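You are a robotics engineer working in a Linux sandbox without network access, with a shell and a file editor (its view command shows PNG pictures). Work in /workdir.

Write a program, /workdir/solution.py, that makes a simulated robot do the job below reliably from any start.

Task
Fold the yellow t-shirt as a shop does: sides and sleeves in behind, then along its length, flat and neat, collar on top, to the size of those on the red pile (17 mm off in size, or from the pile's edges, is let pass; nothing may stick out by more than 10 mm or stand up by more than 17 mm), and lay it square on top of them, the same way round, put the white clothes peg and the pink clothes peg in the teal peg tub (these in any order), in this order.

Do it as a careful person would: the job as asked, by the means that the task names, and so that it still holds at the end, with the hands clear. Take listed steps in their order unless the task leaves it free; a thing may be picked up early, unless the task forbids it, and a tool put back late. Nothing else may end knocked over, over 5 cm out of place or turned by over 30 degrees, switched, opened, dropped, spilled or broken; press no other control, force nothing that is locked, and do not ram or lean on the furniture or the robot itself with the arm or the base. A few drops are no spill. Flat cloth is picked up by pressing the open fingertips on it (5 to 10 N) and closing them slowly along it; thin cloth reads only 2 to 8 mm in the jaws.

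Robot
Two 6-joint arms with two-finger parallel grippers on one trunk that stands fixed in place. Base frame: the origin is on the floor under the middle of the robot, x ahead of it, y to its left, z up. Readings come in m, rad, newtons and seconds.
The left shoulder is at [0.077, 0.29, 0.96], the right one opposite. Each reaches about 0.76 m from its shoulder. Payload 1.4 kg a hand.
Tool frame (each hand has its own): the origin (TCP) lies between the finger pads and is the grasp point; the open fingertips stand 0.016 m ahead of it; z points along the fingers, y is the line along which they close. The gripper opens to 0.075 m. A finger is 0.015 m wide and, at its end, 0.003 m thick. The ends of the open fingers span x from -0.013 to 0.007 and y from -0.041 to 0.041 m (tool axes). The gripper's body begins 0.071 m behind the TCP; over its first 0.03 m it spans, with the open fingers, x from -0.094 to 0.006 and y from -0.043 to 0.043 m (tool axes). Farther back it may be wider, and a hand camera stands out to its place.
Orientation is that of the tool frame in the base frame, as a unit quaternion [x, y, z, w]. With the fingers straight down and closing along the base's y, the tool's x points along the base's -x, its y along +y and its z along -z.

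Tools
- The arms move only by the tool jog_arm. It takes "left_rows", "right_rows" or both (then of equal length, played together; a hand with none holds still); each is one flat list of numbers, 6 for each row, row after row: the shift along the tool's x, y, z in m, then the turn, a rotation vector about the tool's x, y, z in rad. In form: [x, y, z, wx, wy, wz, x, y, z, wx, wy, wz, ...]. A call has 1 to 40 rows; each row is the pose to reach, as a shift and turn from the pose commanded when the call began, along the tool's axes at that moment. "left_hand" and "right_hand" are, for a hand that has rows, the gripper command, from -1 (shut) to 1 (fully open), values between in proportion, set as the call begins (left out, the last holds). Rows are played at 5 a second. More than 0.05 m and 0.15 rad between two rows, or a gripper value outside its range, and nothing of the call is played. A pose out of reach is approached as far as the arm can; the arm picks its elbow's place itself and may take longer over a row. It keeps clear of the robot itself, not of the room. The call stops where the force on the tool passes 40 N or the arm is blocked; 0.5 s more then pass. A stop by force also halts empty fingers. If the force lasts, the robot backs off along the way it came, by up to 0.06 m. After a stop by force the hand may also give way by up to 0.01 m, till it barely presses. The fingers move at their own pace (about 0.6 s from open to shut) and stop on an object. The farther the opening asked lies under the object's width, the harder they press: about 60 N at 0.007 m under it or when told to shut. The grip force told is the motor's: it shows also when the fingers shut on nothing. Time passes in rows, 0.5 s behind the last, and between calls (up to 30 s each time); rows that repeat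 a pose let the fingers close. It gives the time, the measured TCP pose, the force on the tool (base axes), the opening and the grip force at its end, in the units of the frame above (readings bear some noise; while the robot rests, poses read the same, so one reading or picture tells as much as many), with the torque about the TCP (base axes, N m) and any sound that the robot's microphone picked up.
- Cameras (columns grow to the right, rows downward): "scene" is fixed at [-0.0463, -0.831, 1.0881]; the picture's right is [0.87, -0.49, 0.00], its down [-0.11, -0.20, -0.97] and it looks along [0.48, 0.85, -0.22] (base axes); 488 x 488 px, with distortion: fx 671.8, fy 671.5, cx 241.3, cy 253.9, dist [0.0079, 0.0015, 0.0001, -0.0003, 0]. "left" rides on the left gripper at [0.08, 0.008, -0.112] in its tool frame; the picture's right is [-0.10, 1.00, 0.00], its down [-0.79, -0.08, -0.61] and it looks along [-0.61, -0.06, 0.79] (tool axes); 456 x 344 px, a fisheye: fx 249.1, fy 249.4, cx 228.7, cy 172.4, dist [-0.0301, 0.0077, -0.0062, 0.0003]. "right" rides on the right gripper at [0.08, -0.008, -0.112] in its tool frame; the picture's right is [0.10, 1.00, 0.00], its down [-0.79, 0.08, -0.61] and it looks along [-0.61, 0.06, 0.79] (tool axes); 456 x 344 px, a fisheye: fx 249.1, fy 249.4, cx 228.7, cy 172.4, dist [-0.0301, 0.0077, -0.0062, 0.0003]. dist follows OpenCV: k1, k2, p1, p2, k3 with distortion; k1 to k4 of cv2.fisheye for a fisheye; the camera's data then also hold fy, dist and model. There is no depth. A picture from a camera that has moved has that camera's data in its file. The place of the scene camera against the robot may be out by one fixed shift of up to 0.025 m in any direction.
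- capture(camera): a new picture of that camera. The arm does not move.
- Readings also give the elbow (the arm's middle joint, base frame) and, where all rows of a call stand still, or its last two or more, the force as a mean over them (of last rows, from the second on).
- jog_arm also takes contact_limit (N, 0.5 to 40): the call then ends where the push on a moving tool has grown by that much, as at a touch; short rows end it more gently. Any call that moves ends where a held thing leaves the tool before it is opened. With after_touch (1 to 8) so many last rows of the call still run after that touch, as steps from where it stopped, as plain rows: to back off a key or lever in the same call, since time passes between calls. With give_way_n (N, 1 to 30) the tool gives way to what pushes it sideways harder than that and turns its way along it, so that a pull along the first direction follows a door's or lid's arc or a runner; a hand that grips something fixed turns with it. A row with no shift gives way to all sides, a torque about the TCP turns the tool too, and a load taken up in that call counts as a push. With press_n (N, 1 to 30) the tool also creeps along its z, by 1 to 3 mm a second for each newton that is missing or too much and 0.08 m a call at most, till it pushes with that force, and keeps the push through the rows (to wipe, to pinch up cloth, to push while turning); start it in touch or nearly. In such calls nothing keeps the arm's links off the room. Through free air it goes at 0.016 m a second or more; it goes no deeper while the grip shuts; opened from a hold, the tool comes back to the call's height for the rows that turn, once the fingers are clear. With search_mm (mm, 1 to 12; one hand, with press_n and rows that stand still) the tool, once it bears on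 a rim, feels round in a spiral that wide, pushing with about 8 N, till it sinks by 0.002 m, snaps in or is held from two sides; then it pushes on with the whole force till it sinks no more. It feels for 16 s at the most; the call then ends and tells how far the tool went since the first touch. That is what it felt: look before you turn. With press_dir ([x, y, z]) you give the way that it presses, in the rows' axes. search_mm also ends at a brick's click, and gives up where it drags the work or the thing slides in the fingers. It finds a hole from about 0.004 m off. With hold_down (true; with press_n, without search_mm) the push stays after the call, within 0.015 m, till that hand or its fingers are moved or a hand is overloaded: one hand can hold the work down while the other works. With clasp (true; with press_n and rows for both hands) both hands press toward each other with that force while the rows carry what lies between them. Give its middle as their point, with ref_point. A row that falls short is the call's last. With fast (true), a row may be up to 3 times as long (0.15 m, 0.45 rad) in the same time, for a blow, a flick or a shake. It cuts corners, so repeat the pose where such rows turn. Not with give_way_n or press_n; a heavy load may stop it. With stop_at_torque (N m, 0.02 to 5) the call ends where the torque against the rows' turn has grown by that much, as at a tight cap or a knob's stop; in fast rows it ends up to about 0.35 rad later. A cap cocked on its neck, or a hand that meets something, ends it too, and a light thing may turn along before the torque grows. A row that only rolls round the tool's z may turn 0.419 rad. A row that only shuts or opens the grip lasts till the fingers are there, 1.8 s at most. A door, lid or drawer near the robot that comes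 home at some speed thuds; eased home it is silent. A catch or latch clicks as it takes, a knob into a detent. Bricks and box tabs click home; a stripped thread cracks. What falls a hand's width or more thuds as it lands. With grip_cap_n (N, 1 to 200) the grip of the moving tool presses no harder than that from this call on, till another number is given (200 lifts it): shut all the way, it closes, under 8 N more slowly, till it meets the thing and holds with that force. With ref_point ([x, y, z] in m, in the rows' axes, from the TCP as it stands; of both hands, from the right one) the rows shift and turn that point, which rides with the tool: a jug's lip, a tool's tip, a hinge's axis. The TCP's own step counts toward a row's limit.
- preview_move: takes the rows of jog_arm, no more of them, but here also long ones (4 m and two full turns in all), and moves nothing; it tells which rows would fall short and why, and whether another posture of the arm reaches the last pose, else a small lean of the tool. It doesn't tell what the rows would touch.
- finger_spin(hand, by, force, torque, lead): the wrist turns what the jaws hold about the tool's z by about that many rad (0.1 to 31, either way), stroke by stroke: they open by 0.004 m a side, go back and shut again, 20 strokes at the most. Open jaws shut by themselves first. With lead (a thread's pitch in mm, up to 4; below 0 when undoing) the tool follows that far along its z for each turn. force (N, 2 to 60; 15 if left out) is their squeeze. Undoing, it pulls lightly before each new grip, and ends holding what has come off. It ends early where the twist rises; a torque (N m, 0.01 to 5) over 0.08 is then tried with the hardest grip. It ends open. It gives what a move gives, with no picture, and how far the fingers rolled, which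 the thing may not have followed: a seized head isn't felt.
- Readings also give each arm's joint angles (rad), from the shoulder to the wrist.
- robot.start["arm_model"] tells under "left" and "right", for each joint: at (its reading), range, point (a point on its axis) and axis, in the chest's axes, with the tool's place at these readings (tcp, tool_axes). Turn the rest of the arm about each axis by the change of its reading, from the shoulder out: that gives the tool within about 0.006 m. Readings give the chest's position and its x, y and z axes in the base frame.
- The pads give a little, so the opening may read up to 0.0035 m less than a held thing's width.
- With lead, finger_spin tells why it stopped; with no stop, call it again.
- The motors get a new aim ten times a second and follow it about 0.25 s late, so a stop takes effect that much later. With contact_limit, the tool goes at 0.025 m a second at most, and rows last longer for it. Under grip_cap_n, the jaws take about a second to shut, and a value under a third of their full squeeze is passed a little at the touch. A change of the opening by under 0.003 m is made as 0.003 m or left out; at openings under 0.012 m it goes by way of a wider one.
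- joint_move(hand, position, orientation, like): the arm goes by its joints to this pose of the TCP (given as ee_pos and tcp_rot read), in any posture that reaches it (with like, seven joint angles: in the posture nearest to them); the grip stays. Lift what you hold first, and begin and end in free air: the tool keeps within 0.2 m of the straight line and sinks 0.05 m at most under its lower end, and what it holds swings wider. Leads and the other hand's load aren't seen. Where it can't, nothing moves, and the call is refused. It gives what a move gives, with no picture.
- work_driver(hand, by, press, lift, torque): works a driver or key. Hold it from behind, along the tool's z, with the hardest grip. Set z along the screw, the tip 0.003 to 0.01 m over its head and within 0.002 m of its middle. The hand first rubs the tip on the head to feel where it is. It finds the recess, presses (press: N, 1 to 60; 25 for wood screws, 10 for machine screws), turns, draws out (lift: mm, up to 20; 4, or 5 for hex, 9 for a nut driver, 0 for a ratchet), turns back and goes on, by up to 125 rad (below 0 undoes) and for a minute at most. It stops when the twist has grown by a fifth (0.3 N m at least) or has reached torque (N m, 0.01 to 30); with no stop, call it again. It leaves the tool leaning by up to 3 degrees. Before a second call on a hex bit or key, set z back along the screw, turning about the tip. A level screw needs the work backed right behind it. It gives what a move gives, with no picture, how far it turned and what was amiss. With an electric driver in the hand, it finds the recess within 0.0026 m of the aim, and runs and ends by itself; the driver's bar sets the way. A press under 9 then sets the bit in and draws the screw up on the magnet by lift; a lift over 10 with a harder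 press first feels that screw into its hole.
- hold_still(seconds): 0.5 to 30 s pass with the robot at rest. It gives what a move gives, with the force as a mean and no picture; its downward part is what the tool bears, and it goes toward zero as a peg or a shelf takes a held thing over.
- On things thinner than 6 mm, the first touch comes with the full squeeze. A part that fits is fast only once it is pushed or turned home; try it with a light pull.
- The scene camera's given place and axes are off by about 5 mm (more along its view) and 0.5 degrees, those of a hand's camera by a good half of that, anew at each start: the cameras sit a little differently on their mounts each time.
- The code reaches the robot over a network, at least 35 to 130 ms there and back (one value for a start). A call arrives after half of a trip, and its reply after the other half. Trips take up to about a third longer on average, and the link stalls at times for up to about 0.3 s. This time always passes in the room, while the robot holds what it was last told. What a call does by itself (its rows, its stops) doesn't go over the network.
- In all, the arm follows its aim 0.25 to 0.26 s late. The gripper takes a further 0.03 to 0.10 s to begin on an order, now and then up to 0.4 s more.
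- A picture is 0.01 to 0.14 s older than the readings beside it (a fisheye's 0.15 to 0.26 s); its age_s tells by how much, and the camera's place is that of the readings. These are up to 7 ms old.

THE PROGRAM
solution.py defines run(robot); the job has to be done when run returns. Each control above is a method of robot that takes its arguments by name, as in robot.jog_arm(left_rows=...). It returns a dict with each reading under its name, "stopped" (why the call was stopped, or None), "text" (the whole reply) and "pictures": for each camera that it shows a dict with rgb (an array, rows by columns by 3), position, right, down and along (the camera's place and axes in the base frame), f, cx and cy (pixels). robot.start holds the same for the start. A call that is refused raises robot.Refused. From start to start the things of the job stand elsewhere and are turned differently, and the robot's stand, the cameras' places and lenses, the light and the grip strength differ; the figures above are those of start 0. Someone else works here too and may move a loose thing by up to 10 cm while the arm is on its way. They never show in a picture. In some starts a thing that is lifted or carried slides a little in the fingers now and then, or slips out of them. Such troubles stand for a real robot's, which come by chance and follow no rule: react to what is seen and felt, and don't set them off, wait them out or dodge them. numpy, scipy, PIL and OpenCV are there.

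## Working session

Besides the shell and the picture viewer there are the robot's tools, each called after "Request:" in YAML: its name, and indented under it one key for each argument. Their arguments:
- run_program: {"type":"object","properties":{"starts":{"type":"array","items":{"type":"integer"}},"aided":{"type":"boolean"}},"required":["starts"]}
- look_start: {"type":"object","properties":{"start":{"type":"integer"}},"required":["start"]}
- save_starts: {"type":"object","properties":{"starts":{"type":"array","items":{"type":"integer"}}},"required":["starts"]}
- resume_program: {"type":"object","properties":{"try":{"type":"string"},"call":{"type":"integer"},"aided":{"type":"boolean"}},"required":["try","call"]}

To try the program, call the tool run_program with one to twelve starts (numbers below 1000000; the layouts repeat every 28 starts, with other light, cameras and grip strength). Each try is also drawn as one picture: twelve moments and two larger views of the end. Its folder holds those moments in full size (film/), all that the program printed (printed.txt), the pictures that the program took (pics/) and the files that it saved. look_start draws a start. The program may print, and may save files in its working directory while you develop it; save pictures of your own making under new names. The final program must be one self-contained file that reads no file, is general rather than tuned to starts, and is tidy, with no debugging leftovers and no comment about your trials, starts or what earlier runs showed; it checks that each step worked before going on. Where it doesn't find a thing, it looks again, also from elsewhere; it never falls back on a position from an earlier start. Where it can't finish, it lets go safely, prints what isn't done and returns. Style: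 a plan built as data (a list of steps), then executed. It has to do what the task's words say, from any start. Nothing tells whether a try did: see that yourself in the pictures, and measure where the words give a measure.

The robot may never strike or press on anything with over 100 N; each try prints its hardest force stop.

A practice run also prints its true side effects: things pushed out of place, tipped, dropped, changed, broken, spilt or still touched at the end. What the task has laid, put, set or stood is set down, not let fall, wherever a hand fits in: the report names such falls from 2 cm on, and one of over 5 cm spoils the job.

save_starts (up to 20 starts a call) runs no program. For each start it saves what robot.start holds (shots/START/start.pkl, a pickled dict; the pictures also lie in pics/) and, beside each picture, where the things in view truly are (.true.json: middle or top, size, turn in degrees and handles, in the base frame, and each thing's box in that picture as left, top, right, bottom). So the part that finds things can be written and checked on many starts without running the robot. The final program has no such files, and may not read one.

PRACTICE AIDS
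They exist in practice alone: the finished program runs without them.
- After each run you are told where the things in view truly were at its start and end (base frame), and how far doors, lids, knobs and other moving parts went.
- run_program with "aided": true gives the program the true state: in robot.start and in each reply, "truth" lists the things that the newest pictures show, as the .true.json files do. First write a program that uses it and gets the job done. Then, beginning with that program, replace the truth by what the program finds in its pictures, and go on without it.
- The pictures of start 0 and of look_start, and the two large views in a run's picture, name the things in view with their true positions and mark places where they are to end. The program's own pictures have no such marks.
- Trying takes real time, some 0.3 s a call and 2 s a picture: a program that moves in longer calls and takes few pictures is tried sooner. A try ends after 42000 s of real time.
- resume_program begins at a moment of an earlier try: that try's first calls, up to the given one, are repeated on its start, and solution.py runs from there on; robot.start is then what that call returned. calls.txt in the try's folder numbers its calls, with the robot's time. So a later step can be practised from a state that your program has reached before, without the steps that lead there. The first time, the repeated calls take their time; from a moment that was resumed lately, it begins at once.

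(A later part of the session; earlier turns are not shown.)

```bash
cd /workdir && cat src/d_*.py src/e_*.py
```

```text
# ---------------------------------------------------------------- survey and calibration

# name: height of its middle, least and greatest area seen from above, share of table around it, weight
LANDMARKS = {"white peg": (0.0115, 4e-4, 3e-3, 0.7, 1.0), "pink peg": (0.0075, 4e-4, 3e-3, 0.7, 1.0),
             "tub": (0.023, 5e-3, 2.5e-2, 0.4, 0.5), "pile": (0.021, 3e-2, 8e-2, 0.4, 0.3)}


def find_landmarks(view, colours, strictness=1.0):
    """Outlines, on the table, of the things that this view shows whole."""
    clear, found = view.clear(), {}
    for name, (height, least, most, surround, _) in LANDMARKS.items():
        mask = cv2.morphologyEx(colours.things[name].astype(np.uint8), cv2.MORPH_CLOSE, np.ones((5, 5)))
        for contour in sorted(cv2.findContours(mask, cv2.RETR_EXTERNAL, cv2.CHAIN_APPROX_NONE)[0], key=len):
            pixels = contour[:, 0]
            if len(pixels) < 25 or not clear[pixels[:, 1], pixels[:, 0]].all():
                continue
            outline = cv2.convexHull(view.ground(pixels, height).astype(np.float32))[:, 0]
            if not least < cv2.contourArea(outline) < most or norm(outline.mean(0) - [0.5, 0.0]) > 0.7:
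                continue
            body = cv2.fillConvexPoly(np.zeros_like(mask), cv2.convexHull(contour), 1)
            ring = cv2.dilate(body, np.ones((13, 13))) > cv2.dilate(body, np.ones((7, 7)))
            if colours.table[ring].mean() > surround * strictness:
                found[name] = outline
    return found


def centroid(outline):
    m = cv2.moments(np.float32(outline) * 1000)
    return np.array([m["m10"], m["m01"]]) / m["m00"] / 1000


def find_table_edge(view, colours):
    """Pixels on the rim of the table."""
    labels, _ = ndimage.label(ndimage.binary_opening(colours.table, iterations=2))
    table = ((np.bincount(labels.ravel()) > 1500)[labels] & (labels > 0)).astype(np.uint8)
    if not table.any():
        return np.zeros((0, 2))
    pixels = np.vstack([c[:, 0] for c in cv2.findContours(table, cv2.RETR_EXTERNAL, cv2.CHAIN_APPROX_NONE)[0]])
    places = view.ground(pixels)
    far = norm(places - view.position[:2])
    hull = cv2.convexHull(places[far < max(1.5, far.min() + 0.1)].astype(np.float32))
    things = colours.shirt | colours.things["tub"] | colours.things["pile"]
    usable = view.clear() & (cv2.dilate(things.astype(np.uint8), np.ones((11, 11))) == 0)
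    kept = np.flatnonzero((far < 0.9) & usable[pixels[:, 1], pixels[:, 0]])[::6]
    pixels = pixels[[i for i in kept if cv2.pointPolygonTest(hull, places[i].tolist(), True) < 0.012]]
    if not len(pixels):
        return np.zeros((0, 2))
    slope = np.stack(np.gradient(cv2.GaussianBlur(table.astype(np.float32), (0, 0), 3))[::-1], -1)
    normals, steps = unit(slope[pixels[:, 1], pixels[:, 0]]), np.arange(-4, 4.1, 0.5)
    across = (pixels[:, None] + normals[:, None] * steps[:, None]).astype(np.float32)
    profile = cv2.remap(colours.smooth, across, None, cv2.INTER_LINEAR, borderMode=cv2.BORDER_REPLICATE)
    change = (np.diff(profile, axis=1)**2).sum(2)**2 + 1e-9
    return pixels + normals * (change @ (steps[1:] - 0.25) / change.sum(1))[:, None]


class Survey:
    """Fits the table's edges, the things on it and both arms' errors to many views at once."""

    def __init__(self, rig):
        self.rig, self.views = rig, []
        self.table = None  # turn, front edge, right edge, back edge, thickness
        self.places = {}

    def add(self, view):
        colours = Colours(view.image())
        view.rim = view.lens.rays(find_table_edge(view, colours))
        view.marks = {name: unit((above(centroid(outline), LANDMARKS[name][0]) - view.position) @ view.axes)
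                      for name, outline in find_landmarks(view, colours).items()}
        self.views.append(view)

    def guess(self):
        for name, (height, *_) in LANDMARKS.items():
            seen = [v.ground(v.lens.pixels(v.marks[name]), height) for v in self.views if name in v.marks]
            if seen:
                self.places[name] = np.median(seen, axis=0)
        rim = np.vstack([v.ground(v.lens.pixels(v.rim)) for v in self.views])
        bins = np.arange(-1.5, 1.5, 0.01)

        def votes(values):
            return ndimage.gaussian_filter1d(np.histogram(values, bins)[0].astype(float), 1.5)

        turn = max(np.arange(-0.5, 1.1, 0.01), key=lambda a: (votes(rim @ heading(a))**2).sum()
                   + (votes(rim @ left_of(heading(a)))**2).sum())
        depth, along = rim @ heading(turn), rim @ left_of(heading(turn))
        middle = np.mean(list(self.places.values()), axis=0) @ heading(turn)
        front, back = bins[votes(depth[depth < middle]).argmax()], bins[votes(depth[depth > middle + 0.3]).argmax()]
        right = bins[votes(along[(depth > front + 0.08) & (depth < back - 0.08)]).argmax()]
        self.table = np.array([turn, front, right, back, 0.02])

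    def misfit(self, view, twist, scene, lines=None):
        """Pixel errors of one view, their weights, and the table edge that each rim pixel lies on."""
        position, axes = view.position + twist[:3], rot_of(twist[3:]) @ view.axes
        inward = np.r_[heading(scene[0]), 0]
        along = np.array([-inward[1], inward[0], 0])
        outward, offsets = np.array([-inward, -along, inward]), scene[1:4] * [-1, -1, 1]
        anchors = outward * offsets[:, None] + UP * (TABLE - scene[4] * (outward @ position > offsets))[:, None]
        errors = view.rim @ axes.T @ unit(np.cross(anchors - position, [along, inward, along])).T
        lines = abs(errors).argmin(1) if lines is None else lines
        errors, weights = [errors[np.arange(len(lines)), lines]], [np.full(len(lines), 0.4)]
        for i, name in enumerate(self.places):
            if name in view.marks:
                point = above(scene[5 + 2 * i:7 + 2 * i], LANDMARKS[name][0])
                errors.append(unit((point - position) @ axes) - view.marks[name])
                weights.append(np.full(3, LANDMARKS[name][4]))
        return np.concatenate(errors) * view.lens.focal[0], np.concatenate(weights), lines

    @staticmethod
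    def sensitivity(view):
        """How the camera's place and turn change with each of its arm's errors."""
        points, axes, tool = skeleton(view.arm.base, view.q)
        joints = np.c_[np.cross(axes, view.position - points), axes]
        return np.vstack([joints, np.c_[tool.T, 0 * tool], np.c_[0 * tool, tool.T],
                          (joints * gravity_load(points, axes, tool)[:, None])[1:5],
                          joints * view.way[:, None], np.eye(6)[:3]]).T

    def adjust(self):
        """Robust Gauss-Newton; gives the median error in pixels."""
        self.guess()
        scene = np.r_[self.table, np.ravel(list(self.places.values()))]
        n, m, arms = len(scene), len(Arm.ERROR_SPREAD), self.rig.arms
        prior = np.r_[np.ones(n), np.tile(Arm.ERROR_SPREAD, 2)**-2.0]
        wobble = np.diag(np.repeat([0.0005, 0.001], 3)**-2.0)
        for scale in (30, 15, 8, 4, 2, 1.5, 1.5):
            hessian, slope = np.diag(prior), prior * np.r_[np.zeros(n), arms[0].error, arms[1].error]
            left_over = []
            for view in self.views:
                errors, weights, lines = self.misfit(view, np.zeros(6), scene)
                weights = weights / (1 + (errors / scale)**2)
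                change = np.array([self.misfit(view, d[:6], scene + d[6:], lines)[0] - errors
                                   for d in 1e-6 * np.eye(6 + n)]).T * 1e6 * weights[:, None]
                own = change[:, :6]
                jacobian = np.c_[change[:, 6:], own @ self.sensitivity(view)]
                reduced = jacobian - own @ np.linalg.solve(own.T @ own + wobble, own.T @ jacobian)
                index = np.r_[:n, n + m * arms.index(view.arm) + np.arange(m)]
                hessian[np.ix_(index, index)] += reduced.T @ jacobian
                slope[index] += reduced.T @ (errors * weights)
                left_over += list(abs(errors))
            step = -np.linalg.solve(hessian, slope)
            scene += step[:n]
            for arm, change in zip(arms, step[n:].reshape(2, m)):
                arm.error += change
            for view in self.views:
                view.place()
        self.table, self.places = scene[:5], dict(zip(self.places, scene[5:].reshape(-1, 2)))
        return np.median(left_over)

    def sweep(self, arm):
        for swing, roll in ((0.5, 0.0), (0.0, 1.0), (-0.3, -1.0), (-0.7, 0.0)):
            self.add(self.rig.view_from(arm, np.array([swing * arm.sign, 0.1, 1.2, 1.4, 0.0, roll])))
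        self.rig.rest(arm)

    def circle(self, arm, count, seed):
        """Views of the things from varied postures."""
        rig = self.rig
        quality = rig.outlook_quality(arm, on_plane(list(self.places.values()), 0.0))
        merit = np.minimum(quality, 0.3).sum(1) + np.random.default_rng(seed).uniform(0, 0.1, len(quality))
        postures = rig.outlooks[arm][0][np.argsort(-merit)[:len(merit) // 3]]
        chosen = [postures[0]]
        while len(chosen) < count:
            gaps = norm((postures[:, None] - chosen) * [1, 1.5, 1.5, 1, 1, 0.5]).min(1)
            chosen.append(postures[gaps.argmax()])
        while chosen:
            self.add(rig.view_from(arm, chosen.pop(int(abs(np.array(chosen) - arm.aim).max(1).argmin()))))
        rig.rest(arm)

    def run(self):
        for arm in self.rig.arms:
            self.rig.get_in_step(arm, arm.rest_joints())
        for arm in self.rig.arms:
            self.sweep(arm)
        if not any(view.marks for view in self.views):
            raise Trouble("nothing of the job is in sight")
        self.guess()
        for seed in range(3):
            for arm in self.rig.arms:
                self.circle(arm, 16, seed)
            self.fit = self.adjust()
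            if self.fit < 0.8 and len(self.places) == len(LANDMARKS):
                return
        raise Trouble("the table and the things on it could not be measured")

    def margin(self, places):
        """How far inside the table's edges these places are."""
        inward = heading(self.table[0])
        depth, along = places @ inward, places @ left_of(inward)
        return np.minimum(np.minimum(depth - self.table[1], self.table[3] - depth), along - self.table[2])


# ---------------------------------------------------------------- planning the arms' postures

BALLS = np.array([0.02, 0.03, 0.03, 0.05, 0.038, 0.027, 0.016, 0.048, 0.046, 0.06, 0.048, 0.045, 0.05])
TRANSIT_ROWS, HOVER_HEIGHTS = 6, (0.085, 0.05, 0.025, 0.01)
PINCH_ROW = TRANSIT_ROWS + len(HOVER_HEIGHTS)


def bodies(base, q):
    """For many postures at once: the fingertips, the tool's y and z axes, and the centres of the arm's BALLS."""
    swing, lift, bend, tilt, yaw, roll = np.moveaxis(q[..., None], -2, 0)
    out = np.concatenate([np.cos(swing), np.sin(swing), 0 * swing], -1)
    side = out[..., [1, 0, 2]] * [-1, 1, 0]

    def ray(angle):
        return np.sin(angle) * out + np.cos(angle) * UP

    elbow = base + SHOULDER * out + UPPER_ARM * ray(lift)
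    knuckle = elbow + FOREARM * ray(lift + bend + FOREARM_BEND)
    back, ahead, under = -ray(lift + bend), ray(lift + bend + tilt), ray(lift + bend + tilt + np.pi / 2)
    wrist = knuckle + WRIST * ahead
    across, z = np.cos(yaw) * side + np.sin(yaw) * ahead, np.cos(yaw) * ahead - np.sin(yaw) * side
    x, y = np.cos(roll) * under + np.sin(roll) * across, np.cos(roll) * across - np.sin(roll) * under
    tip = wrist + TIP[0] * x + TIP[2] * z
    roots = tip - 0.03 * x - 0.07 * z
    return tip, y, z, np.stack([
        tip - 0.008 * x - 0.035 * z, roots + 0.033 * y, roots - 0.033 * y, wrist + 0.082 * z, wrist + 0.04 * z,
        tip + 0.08 * x - 0.13 * z, tip + 0.035 * x - 0.13 * z, wrist, wrist - 0.045 * under, knuckle,
        knuckle + 0.08 * back, knuckle + 0.16 * back, knuckle + 0.24 * back], -2)


class Block:
    """An upright box that the arms keep clear of."""

    def __init__(self, centre, turn, half, top):
        self.centre, self.turn, self.half, self.top = np.asarray(centre, float), turn, np.asarray(half, float), top

    def beyond(self, places):
        return abs((np.asarray(places)[..., :2] - self.centre) @ rot_z(self.turn)[:2, :2]) - self.half

    def gap(self, places):
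        """Signed distance of places (x, y) or points (x, y, z)."""
        over = self.beyond(places)
        if np.shape(places)[-1] == 3:
            over = np.concatenate([over, places[..., 2:] - self.top], -1)
        return norm(np.maximum(over, 0)) + np.minimum(over.max(-1), 0)


TRUNK = [Block((0.0, 0.0), 0.0, (0.158, 0.445), 0.897), Block((0.0, 0.0), 0.0, (0.03, 0.03), 2.0)]


class Way:
    """Where a hand's fingertips are to be row by row, the direction in which they close, and their lean that way.

    `twist` and `tilt` say by what angle the closing and the pointing may comfortably be off.
    """

    def __init__(self, places, closing=0.0, twist=9.0, lean=0.0, tilt=0.8):
        self.places = np.array(places, float)
        self.closing, self.twist, self.lean, self.tilt = (np.broadcast_to(v, len(self.places)).astype(float)
                                                          for v in (closing, twist, lean, tilt))
        self.pointing = np.c_[(heading(self.closing) * np.sin(self.lean)).T, -np.cos(self.lean)]

    def with_approach(self):
        first = np.r_[np.zeros(PINCH_ROW, int), :len(self.places)]
        way = Way(*(v[first] for v in (self.places, self.closing, self.twist, self.lean, self.tilt)))
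        way.places[:PINCH_ROW, 2] += np.r_[[0.15] * TRANSIT_ROWS, HOVER_HEIGHTS]
        way.twist[:TRANSIT_ROWS] = way.tilt[:TRANSIT_ROWS] = 9.0
        return way


class Course:
    """Joint tracks along the hands' ways that keep within the joints' ranges and clear of everything.

    With `pinch`, they begin with an approach that sets both fingertips level on each way's first place.
    """

    def __init__(self, ways, blocks, pinch):
        self.arms, self.blocks, self.pinch = list(ways), blocks, pinch
        self.ways = [way.with_approach() if pinch else way for way in ways.values()]
        self.length, self.row = len(self.ways[0].places), PINCH_ROW * pinch
        rows = np.arange(self.length)[:, None]
        self.bound = (rows >= TRANSIT_ROWS) | (not pinch)
        self.touch = (rows == PINCH_ROW) & pinch
        self.start = np.concatenate([arm.aim + arm.joint_error(arm.aim) for arm in self.arms])
        guesses = itertools.product(*(self.guesses(arm, way) for arm, way in zip(self.arms, self.ways)))
        rough = min((self.improve(np.hstack(guess), 7) for guess in guesses), key=lambda result: result[0])
        self.cost, q = self.improve(rough[1], 25)
        self.fault = abs(self.strains(q)[0]).max()
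        self.sound = self.fault < 4
        self.tracks = {arm: np.array([row - arm.joint_error(row) for row in q[:, 6 * i:6 * i + 6]])
                       for i, arm in enumerate(self.arms)}

    def part(self, rows):
        return {arm: track[rows] for arm, track in self.tracks.items()}

    def guesses(self, arm, way):
        bearings = np.unwrap([arm.bearing(p) for p in way.places])
        rolls = np.unwrap(bearings + np.pi / 2 - way.closing, period=np.pi) * (way.twist.min() < 3)
        wanted = (rolls.max() + rolls.min()) / 2 if self.pinch else rolls[0] - arm.aim[5]
        rolls -= np.pi * np.round(wanted / np.pi)
        other = rolls - np.pi * np.sign(rolls.mean() + 1e-9)
        leans = np.clip((arm.distance(way.places) - 0.42) * 3, 0, 1.3) + 3 * np.maximum(way.places[:, 2] - 0.95, 0)
        for option in [rolls] + [other] * bool(self.pinch and abs(other).max() < 2.4):
            q = np.array([inverse(arm.base, p, tool_frame(bearing, min(lean, 1.7), roll))
                          for p, bearing, lean, roll in zip(way.places, bearings, leans, np.clip(option, -1.9, 1.9))])
            if self.pinch:
                q[:TRANSIT_ROWS] = np.linspace(arm.aim, q[0], TRANSIT_ROWS + 1)[1:]
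            yield np.clip(q, JOINT_LOW + 0.1, JOINT_HIGH)

    def strains(self, q):
        """What must hold and what is only wished for, each scaled so that 1 is slight."""
        musts, wishes, balls = [], [], []
        for i, (arm, way) in enumerate(zip(self.arms, self.ways)):
            joints = q[..., 6 * i:6 * i + 6]
            read = joints - arm.error[:6]
            tip, y, z, centres = bodies(arm.base + arm.error[22:25], joints)
            balls.append(np.stack([centres, bodies(arm.base, read)[3]]))
            hand = balls[-1][..., 1:10, :]
            gaps = [block.gap(hand[0]) for block in self.blocks] + [block.gap(hand[1]) for block in TRUNK]
            gaps = np.min(gaps + [hand[0][..., 2] - TABLE + 0.01, norm(hand[1] - arm.base) - 0.07], 0) - BALLS[1:10]
            musts += [(tip - way.places) * self.bound / 0.001, np.maximum(0.012 - gaps, 0) / 0.002,
                      np.maximum(TABLE + 0.1 - tip[..., 2:], 0) * ~self.bound / 0.005,
                      (read - np.clip(read, JOINT_LOW, JOINT_HIGH)) / 0.005, y[..., 2:] * self.touch / 0.015,
                      np.maximum(z[..., 2:] + 0.69, 0) * self.touch / 0.01,
                      np.maximum(0.85 - read[..., 2:3], 0) * self.touch / 0.06]
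            astray = y[..., 0] * np.sin(way.closing) - y[..., 1] * np.cos(way.closing)
            wishes += [np.stack([astray, 0.7 * (y * way.pointing).sum(-1)], -1) / way.twist[:, None],
                       (z - way.pointing) / way.tilt[:, None], np.maximum(1.2 - read[..., 2:3], 0) / 0.35]
        if len(balls) == 2:
            gaps = norm(balls[0][..., None, :] - balls[1][..., None, :, :]) - BALLS - BALLS[:, None]
            musts.append(np.maximum(0.016 - gaps.min((0, -1)), 0) / 0.003)
        return np.concatenate(musts, -1), np.concatenate(wishes, -1)

    def improve(self, q, rounds):
        """Damped Gauss-Newton on the strains and on the tracks' roughness."""
        count, width = q.shape
        stiffness, damping = 0.2**-2, 30.0

        def cost_of(track):
            steps = np.diff(track, axis=0, prepend=self.start[None])
            return sum((part**2).sum() for part in self.strains(track)) + stiffness * (steps**2).sum()

        cost = cost_of(q)
        for _ in range(rounds):
            strain = np.concatenate(self.strains(q + 1e-5 * np.eye(width + 1, width, -1)[:, None]), -1)
            change = ((strain[1:] - strain[0]) * 1e5).transpose(1, 0, 2)
            steps = np.diff(q, axis=0, prepend=self.start[None], append=q[-1:])
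            slope = (change @ strain[0][..., None])[..., 0] - stiffness * np.diff(steps, axis=0)
            squares, bands = change @ change.transpose(0, 2, 1), np.zeros((width + 1, count, width))
            for k in range(width):
                bands[k, :, :width - k] = np.diagonal(squares, k, 1, 2)
            bands[width] = -stiffness
            diagonal = bands[0] + stiffness * np.r_[[2] * (count - 1), 1][:, None]
            for _ in range(6):
                bands[0] = diagonal + damping
                trial = q - solveh_banded(bands.reshape(width + 1, -1), slope.ravel(), lower=True).reshape(q.shape)
                gain = cost - cost_of(trial)
                damping *= 0.4 if gain > 0 else 8
                if gain > 0:
                    q, cost = trial, cost - gain
                    break
            if gain < 0.02:
                break
        return cost, q
```

```bash
cd /workdir && cat src/f_*.py src/g_*.py
```

```text
# ---------------------------------------------------------------- outlines and patterns

class Line:
    """Evenly spaced points along a line, with the normals to its right."""

    def __init__(self, corners, step=0.004):
        corners = np.asarray(corners, float)
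        along = np.r_[0, np.cumsum(norm(np.diff(corners, axis=0)))]
        marks = np.linspace(0, along[-1], max(int(along[-1] / step), 1) + 1)
        knots = np.array([np.interp(marks, along, column) for column in corners.T]).T
        self.points, self.normals = (knots[1:] + knots[:-1]) / 2, unit(np.diff(knots, axis=0))[:, ::-1] * [1, -1]

    def __add__(self, other):
        joined = copy.copy(self)
        joined.points, joined.normals = np.r_[self.points, other.points], np.r_[self.normals, other.normals]
        return joined

    def widened(self, by):
        return self.points + by * self.normals


class Frame:
    """Where a pattern lies on the table, or many such places at once."""

    def __init__(self, origin, turn):
        self.origin, self.turn = np.asarray(origin, float), turn
        self.across, self.up = self.axes = np.array([heading(turn).T, heading(turn + np.pi / 2).T])

    def __call__(self, *local):
        local = np.squeeze(local)
        return self.origin + local[..., :1] * self.across + local[..., 1:] * self.up

    def __getitem__(self, index):
        return Frame(self.origin[index], self.turn[index])

    def local(self, places):
        return (places - self.origin) @ self.axes.T


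class Outline:
    """The rim of the largest patch of a mask."""

    def __init__(self, mask, grid):
        contours = cv2.findContours(mask.astype(np.uint8), cv2.RETR_EXTERNAL, cv2.CHAIN_APPROX_NONE)[0]
        contour = max(contours, key=cv2.contourArea)
        self.grid, self.area = grid, cv2.contourArea(contour) * grid.cell**2
        self.mask = cv2.drawContours(np.zeros(mask.shape, np.uint8), [contour], 0, 1, -1)
        rim = ndimage.gaussian_filter1d(grid.places(contour[:, 0]), 0.002 / grid.cell, axis=0, mode="wrap")
        line = Line(np.r_[rim, rim[:1]], 0.002)
        self.normals = unit(ndimage.gaussian_filter1d(line.normals, 1.5, axis=0, mode="wrap"))
        self.points = line.points + self.normals * grid.cell / 2
        self.centre = centroid(self.points)
        self.tree = cKDTree(np.c_[self.points, 0.008 * self.normals])

    def misses(self, pattern, frame):
        """For each point of the placed pattern, how far off the rim is in place and direction, and its index."""
        return self.tree.query(np.c_[frame(pattern.points), 0.008 * pattern.normals @ frame.axes])

    def agreement(self, pattern, frame, tolerance=0.005):
        return np.exp(-0.5 * (self.misses(pattern, frame)[0] / tolerance)**2).mean()

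    def refine(self, pattern, frame, reach=0.015):
        for scale in np.geomspace(reach, 0.004, 8):
            misses, nearest = self.misses(pattern, frame)
            points, normals = frame(pattern.points), pattern.normals @ frame.axes
            pivot = points.mean(0)
            rows = np.c_[normals, (left_of((points - pivot).T).T * normals).sum(1)]
            weighted = rows.T / (1 + (misses / scale)**2)**2
            step = np.linalg.solve(weighted @ rows + np.diag([0.3, 0.3, 0.003]),
                                   weighted @ ((self.points[nearest] - points) * normals).sum(1))
            frame = Frame(pivot + step[:2] + rot_z(step[2])[:2, :2] @ (frame.origin - pivot), frame.turn + step[2])
        return frame

    def find(self, pattern, count=8):
        """The frames in which the pattern fits best, best first."""
        points, normals, peaks = self.points[::2], self.normals[::2], []
        pivot = pattern.points.mean(0)
        for turn in np.arange(0, 2 * np.pi, 0.1):
            frame = Frame((0, 0), turn)
            i, j = np.nonzero(normals @ (pattern.normals @ frame.axes).T > 0.95)
            votes, xs, ys = np.histogram2d(*(points[i] - frame(pattern.points - pivot)[j] - self.centre).T,
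                                           np.arange(-0.4, 0.4, 0.008))
            votes = cv2.GaussianBlur(votes, (0, 0), 1)
            x, y = np.unravel_index(votes.argmax(), votes.shape)
            peaks.append((votes.max(), Frame(self.centre + [xs[x] + 0.004, ys[y] + 0.004] - frame(pivot), turn)))
        frames = [self.refine(pattern, frame) for _, frame in sorted(peaks, key=lambda peak: -peak[0])[:count]]
        return sorted(frames, key=lambda frame: -self.agreement(pattern, frame))


def mirrored(corners):
    return [(-x, y) for x, y in corners[::-1]]


def both_sides(corners):
    return {1: Line(corners), -1: Line(mirrored(corners))}


# The flat shirt: x runs across it and y up from the middle of its hem.
HALF_BODY, ARMPIT, NECK_PEAK = 0.159, 0.258, (0.051, 0.437)
SHOULDER_END, CUFF = (0.137, 0.394), [(0.195, 0.240), (0.240, 0.311)]
HALF_COLLAR = [(0.075, 0.421), (0.060, 0.427), NECK_PEAK, (0.036, 0.429), (0.02, 0.425), (0.0, 0.423)]
COLLAR = Line(HALF_COLLAR + mirrored(HALF_COLLAR))
SLOPES = both_sides([SHOULDER_END, HALF_COLLAR[0]])
SLEEVES = both_sides([(HALF_BODY, ARMPIT), *CUFF, (0.21, 0.343), (0.173, 0.373), SHOULDER_END])
SIDES = both_sides([(HALF_BODY, 0.0), (HALF_BODY, ARMPIT - 0.02)])
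HEMS = both_sides([(0.0, 0.0), (HALF_BODY, 0.0)])
YOKE = COLLAR + SLOPES[1] + SLOPES[-1]
BODY = YOKE + SIDES[1] + SIDES[-1] + HEMS[1] + HEMS[-1]


class Packet:
    """The rectangle that a folded shirt fills, from its outline and roughly its turn."""

    def __init__(self, outline, turn):
        for _ in range(4):
            askew = wrap(angle_of(outline.normals.T) - turn, np.pi / 2)
            straight = (abs(askew) < 0.25) & (Frame(outline.centre, turn).local(outline.points)[:, 1] < 0.07)
            turn += askew[straight].sum() / (straight.sum() + 1)
        frame = Frame(outline.centre, turn)
        x, y = frame.local(outline.points).T
        left, right = (np.median(x[(abs(y) < 0.06) & (side * x > 0)]) for side in (-1, 1))
        fold, top = np.median(y[(abs(x) < 0.05) & (y < 0)]), (y[x < 0].max() + y[x > 0].max()) / 2
        self.frame = Frame(frame((left + right) / 2, (fold + top) / 2), turn)
        self.size = np.array([right - left, top - fold])


# ---------------------------------------------------------------- the things on the table

PEGS = ("white peg", "pink peg")
SIZES = {"white peg": (0.07, 0.021, 0.016), "pink peg": (0.07, 0.021, 0.016), "tub": (0.11, 0.075, 0.04)}
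FOLDED, PILE_HEIGHT = np.array([0.189, 0.229]), 0.042


def long_axis(outline):
    m = cv2.moments(np.float32(outline) * 1000)
    return np.arctan2(2 * m["mu11"], m["mu20"] - m["mu02"]) / 2


def shared_outline(views, grid, height, colour):
    """The outline, at this height, of what has the colour in every view that sees it."""
    mask, seen = True, False
    for view in views:
        image, quality = rectify(view, grid, height)
        mask, seen = mask & (colour(Colours(image)) | (quality <= 0)), seen | (quality > 0)
    mask = ndimage.binary_opening(mask & seen, iterations=2)
    if mask.sum() * grid.cell**2 < 0.002:
        raise Trouble("a thing is not where it was seen before")
    return Outline(mask, grid)


class Scene:
    """Where the things lie, and where the table is free."""

    def __init__(self, rig):
        self.rig, self.survey = rig, Survey(rig)
        self.things = {}
        self.pile = self.shirt = None

    def explore(self):
        self.survey.run()
        self.map_table()
        self.find_pile()
        for name in SIZES:
            self.locate(name)

    def map_table(self):
        """Finds the shirt, and beyond it where the table's other things begin."""
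        grid = Grid((0.45, 0.25), 0.75, 0.01)
        places = grid.all_places()[self.survey.margin(grid.all_places()) > 0.03]
        counts = np.zeros((len(places), 3))
        for view in self.survey.views:
            colours = Colours(view.image())
            masks = np.dstack([view.clear(), colours.table, colours.shirt]) & view.clear()[..., None]
            at = np.clip(view.pixels(on_plane(places, 0.0)), 0, [455, 343]).astype(int)
            counts += masks[at[:, 1], at[:, 0]]
        seen, bare, yellow = counts.T
        shirt = (yellow > 0.5 * seen) & (yellow > 3)
        if not shirt.any():
            raise Trouble("the yellow shirt is not in sight")
        table = Frame(np.median(places[shirt], axis=0), self.survey.table[0])
        self.shirt = disc(table.origin, 0.17)
        along = table.local(places)[:, 1]
        taken = np.sort(np.r_[along[(bare < 0.3 * seen) & (along > 0.3) & (places[:, 0] > 0.22)], [0.7] * 9])
        self.things["others"] = Block(table(0.0, taken[8] + 0.49), table.turn, (1.0, 0.5), TABLE + 0.3)
        for arm, columns in self.rig.outlooks.items():
            clear = (self.things["others"].gap(bodies(arm.base, columns[0])[3]) - BALLS).min(1) > 0.02
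            self.rig.outlooks[arm] = [column[clear] for column in columns]

    def find_pile(self):
        place = self.survey.places["pile"]
        for arm in self.rig.by_distance(place):
            views = self.rig.look_round(arm, disc(place, 0.17), 3)
            outline = shared_outline(views, Grid(place, 0.2, 0.001), 0.025, lambda colours: colours.things["pile"])
            collar = outline.find(COLLAR)[0]
            if outline.agreement(COLLAR, collar, 0.003) > 0.75:
                self.pile = Frame(Packet(outline, collar.turn).frame.origin, collar.turn)
                self.things["pile"] = Block(self.pile.origin, collar.turn, FOLDED / 2, TABLE + PILE_HEIGHT)
                return
        raise Trouble("the collar of the red pile is not to be seen")

    def sightings(self, name, place):
        for radius in (0.07, 0.3):
            for arm in self.rig.by_distance(place):
                for view in self.rig.look_round(arm, disc(place, radius), 3):
                    outline = find_landmarks(view, Colours(view.image()), 0.6).get(name)
                    if outline is not None and self.on_table(centroid(outline)):
                        yield outline

    def locate(self, name):
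        """Looks for a peg or the tub, first where it last was, till it is seen from close by."""
        for _ in range(4):
            last = self.survey.places[name]
            outline = next(self.sightings(name, last), None)
            if outline is None:
                break
            place = self.survey.places[name] = centroid(outline)
            if norm(place - last) < 0.03:
                size = np.array(SIZES[name])
                self.things[name] = Block(place, long_axis(outline), size[:2] / 2, TABLE + size[2])
                return self.things[name]
        raise Trouble(f"the {name} is not to be seen")

    def on_table(self, places):
        return (self.survey.margin(places) > -0.02) & (self.things["others"].gap(places) > -0.02)

    def blocks(self, *but):
        return [block for name, block in self.things.items() if name not in but]

    def room(self, places, *but):
        """How far these places are from the table's edges, the robot and the things."""
        return np.min([self.survey.margin(places)] + [block.gap(places) for block in self.blocks(*but) + TRUNK[:1]], 0)

    def spots(self, step, turns):
        """Frames all over the table."""
        places = Grid((0.45, 0.1), 0.65, step).all_places().reshape(-1, 2)
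        places = places[self.on_table(places)]
        return Frame(np.repeat(places, len(turns), 0), np.tile(turns, len(places)))
```

```bash
cd /workdir && cat src/h_*.py src/i_*.py
```

```text
# ---------------------------------------------------------------- taking hold and letting go

HOLDS_CLOTH = 0.0008


def worry(margin, scale=0.02):
    """A cost that is 1 with no margin left and fades as the margin grows."""
    return np.logaddexp(0, -margin / scale)**2 / np.log(2)**2


def ways_through(stations, step, tilt=0.8):
    """Ways through stations (x, y, height, closing, twist, lean); all hands pass their n-th station together."""
    stations = {arm: np.array(rows, float) for arm, rows in stations.items()}
    lengths = np.max([norm(np.diff(rows * [1, 1, 1, 0.06, 0, 0.08], axis=0)) for rows in stations.values()], 0)
    along = np.r_[0, np.cumsum((lengths + 1e-6) / step)]
    marks = np.linspace(0, along[-1], int(np.ceil(along[-1])) + 1)
    ways = {}
    for arm, rows in stations.items():
        x, y, height, closing, twist, lean = (np.interp(marks, along, column) for column in rows.T)
        ways[arm] = Way(np.c_[x, y, TABLE + height], closing, twist, lean, tilt)
    return ways


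class Hands:
    """Pinches, carries and lets go."""

    def __init__(self, rig, scene):
        self.rig, self.scene = rig, scene

    def plan(self, options, *but):
        """The course for the first of these sets of ways that the arms can follow, or None."""
        for ways in options:
            course = Course(ways, self.scene.blocks(*but), True)
            if course.sound:
                return course
        return None

    def pinch(self, course, opening, force, least):
        """Sets the open fingertips down, presses and shuts them; True if each hand then holds `least` or more."""
        rig, arms = self.rig, course.arms
        rig.rest(*(arm for arm in rig.arms if arm not in arms))
        descent = np.r_[TRANSIT_ROWS + 1:PINCH_ROW + 1, PINCH_ROW, PINCH_ROW]
        pushes = force * np.r_[np.zeros(len(descent) - 2), 0.4, 1.0]
        if (rig.play(course.part(np.r_[:TRANSIT_ROWS + 1]), dict.fromkeys(arms, opening))
                and rig.play(course.part(descent), push=pushes)
                and rig.play(course.part([PINCH_ROW] * 3), dict.fromkeys(arms, 0.0), force)
                and min(arm.width for arm in arms) >= least):
            return True
        self.let_go(arms, opening)
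        return False

    def advance(self, course, row):
        """Plays the course forward or backward to this row; False if the robot broke off."""
        rows = np.linspace(course.row, row, abs(row - course.row) + 1).round().astype(int)
        arrived = len(rows) == 1 or self.rig.play(course.part(rows[1:]))
        off = sum(norm(track - arm.read) for arm, track in course.part(rows).items())
        course.row = row if arrived else rows[off.argmin()]
        return arrived

    def follow(self, course, row=-1):
        """Goes on along the course as long as all hands hold; True if they still do at this row."""
        for _ in range(3):
            arrived = self.advance(course, row % course.length)
            if min(arm.width for arm in course.arms) < HOLDS_CLOTH:
                break
            if arrived:
                return True
        return False

    def set_down(self, course, row, opening):
        """Takes whatever is still held to a row at which the course is low, and lets go there."""
        any(self.advance(course, row % course.length) for _ in range(3))
        self.let_go(course.arms, opening)

    def go(self, ways, jaws=None):
        return self.rig.play(Course(ways, self.scene.blocks(*PEGS), False).tracks, jaws)

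    def let_go(self, arms, opening):
        """Opens the fingers and draws them back along themselves and up."""
        ways = {}
        for arm in arms:
            p, tool = arm.aimed_pose()
            back, rise = [0, 0, 0.006, 0.02, 0.04, 0.05], [0, 0, 0, 0.002, 0.015, 0.06]
            ways[arm] = Way(p - np.outer(back, tool[:, 2]) + np.outer(rise, UP), angle_of(tool[:, 1]), 0.2,
                            np.arcsin(tool[2, 1]))
        self.go(ways, dict.fromkeys(arms, opening))
        for arm in arms:
            if not arm.in_step:
                self.rig.recover(arm)


# ---------------------------------------------------------------- seeing the shirt

FLANKS = {side: SLOPES[side] + SLEEVES[side] + SIDES[side] for side in (1, -1)}
WHOLE_SHIRT = BODY + SLEEVES[1] + SLEEVES[-1]


class Grip:
    """Where cloth is to be pinched, the direction of closing, and by how much that may be off."""

    def __init__(self, place, closing, twist):
        self.place, self.closing, self.twist = place, closing, twist


class Sight:
    """The shirt from above: its outline, and where the print on its chest shows."""

    def __init__(self, outline, colours):
        self.outline = outline
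        inside = ndimage.binary_erosion(outline.mask, iterations=4)
        self.print = outline.grid.all_places()[ndimage.binary_opening(colours.print & inside)]

    def face_up(self, frame):
        return (norm(self.print - frame(0.0, 0.283)) < 0.08).sum() * self.outline.grid.cell**2 > 3e-4

    def pose(self):
        """The frame in which the flat shirt explains most of the outline."""
        frames = [frame for pattern in (BODY, *FLANKS.values()) for frame in self.outline.find(pattern, 5)]
        return max(frames, key=lambda frame: self.shows(WHOLE_SHIRT, frame))

    def shows(self, pattern, frame):
        return self.outline.agreement(pattern, frame, 0.008)

    def edge_grip(self, index, twist, depth=0.013):
        """A grip across the rim at one of its points."""
        points = self.outline.points
        along = points[(index + 7) % len(points)] - points[index - 7]
        inward = left_of(unit(along))
        return Grip(points[index] + depth * inward, angle_of(inward), twist)

    def grip_near(self, place, twist):
        return self.edge_grip(norm(self.outline.points - place).argmin(), twist)

    def grip_far_from(self, place):
        return self.edge_grip(norm(self.outline.points - place).argmax(), 0.7, 0.015)


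class Eyes:
    """Looks for the shirt where it is expected, and farther afield till all of it is seen."""

    def __init__(self, rig, scene):
        self.rig, self.scene = rig, scene

    def look(self, height=0.005):
        places, views = self.scene.shirt, []
        centre = places.mean(0)
        for _ in range(5):
            size = norm(places - places.mean(0)).max()
            views += self.rig.look_at(self.rig.by_distance(places.mean(0))[0], places, 1 + min(int(size / 0.11), 3))
            grid = Grid(centre, 0.45, 0.0015)
            image, seen = top_view(views, grid, height)
            colours, everywhere = Colours(image), grid.all_places()
            on_table = self.scene.on_table(everywhere)
            mask = ndimage.binary_opening(colours.shirt & seen & on_table, iterations=2)
            if mask.sum() * grid.cell**2 < 0.004:
                places = everywhere[on_table][::2001]
                continue
            outline = Outline(mask, grid)
            cut = outline.points[~grid.sample(ndimage.binary_erosion(seen, iterations=5), outline.points)]
            if not len(cut):
                self.scene.shirt = (outline.points + 0.03 * outline.normals)[::10]
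                return Sight(outline, colours)
            places, centre = disc(cut[len(cut) // 2], 0.1), outline.centre
        raise Trouble("the yellow shirt is not to be seen")
```

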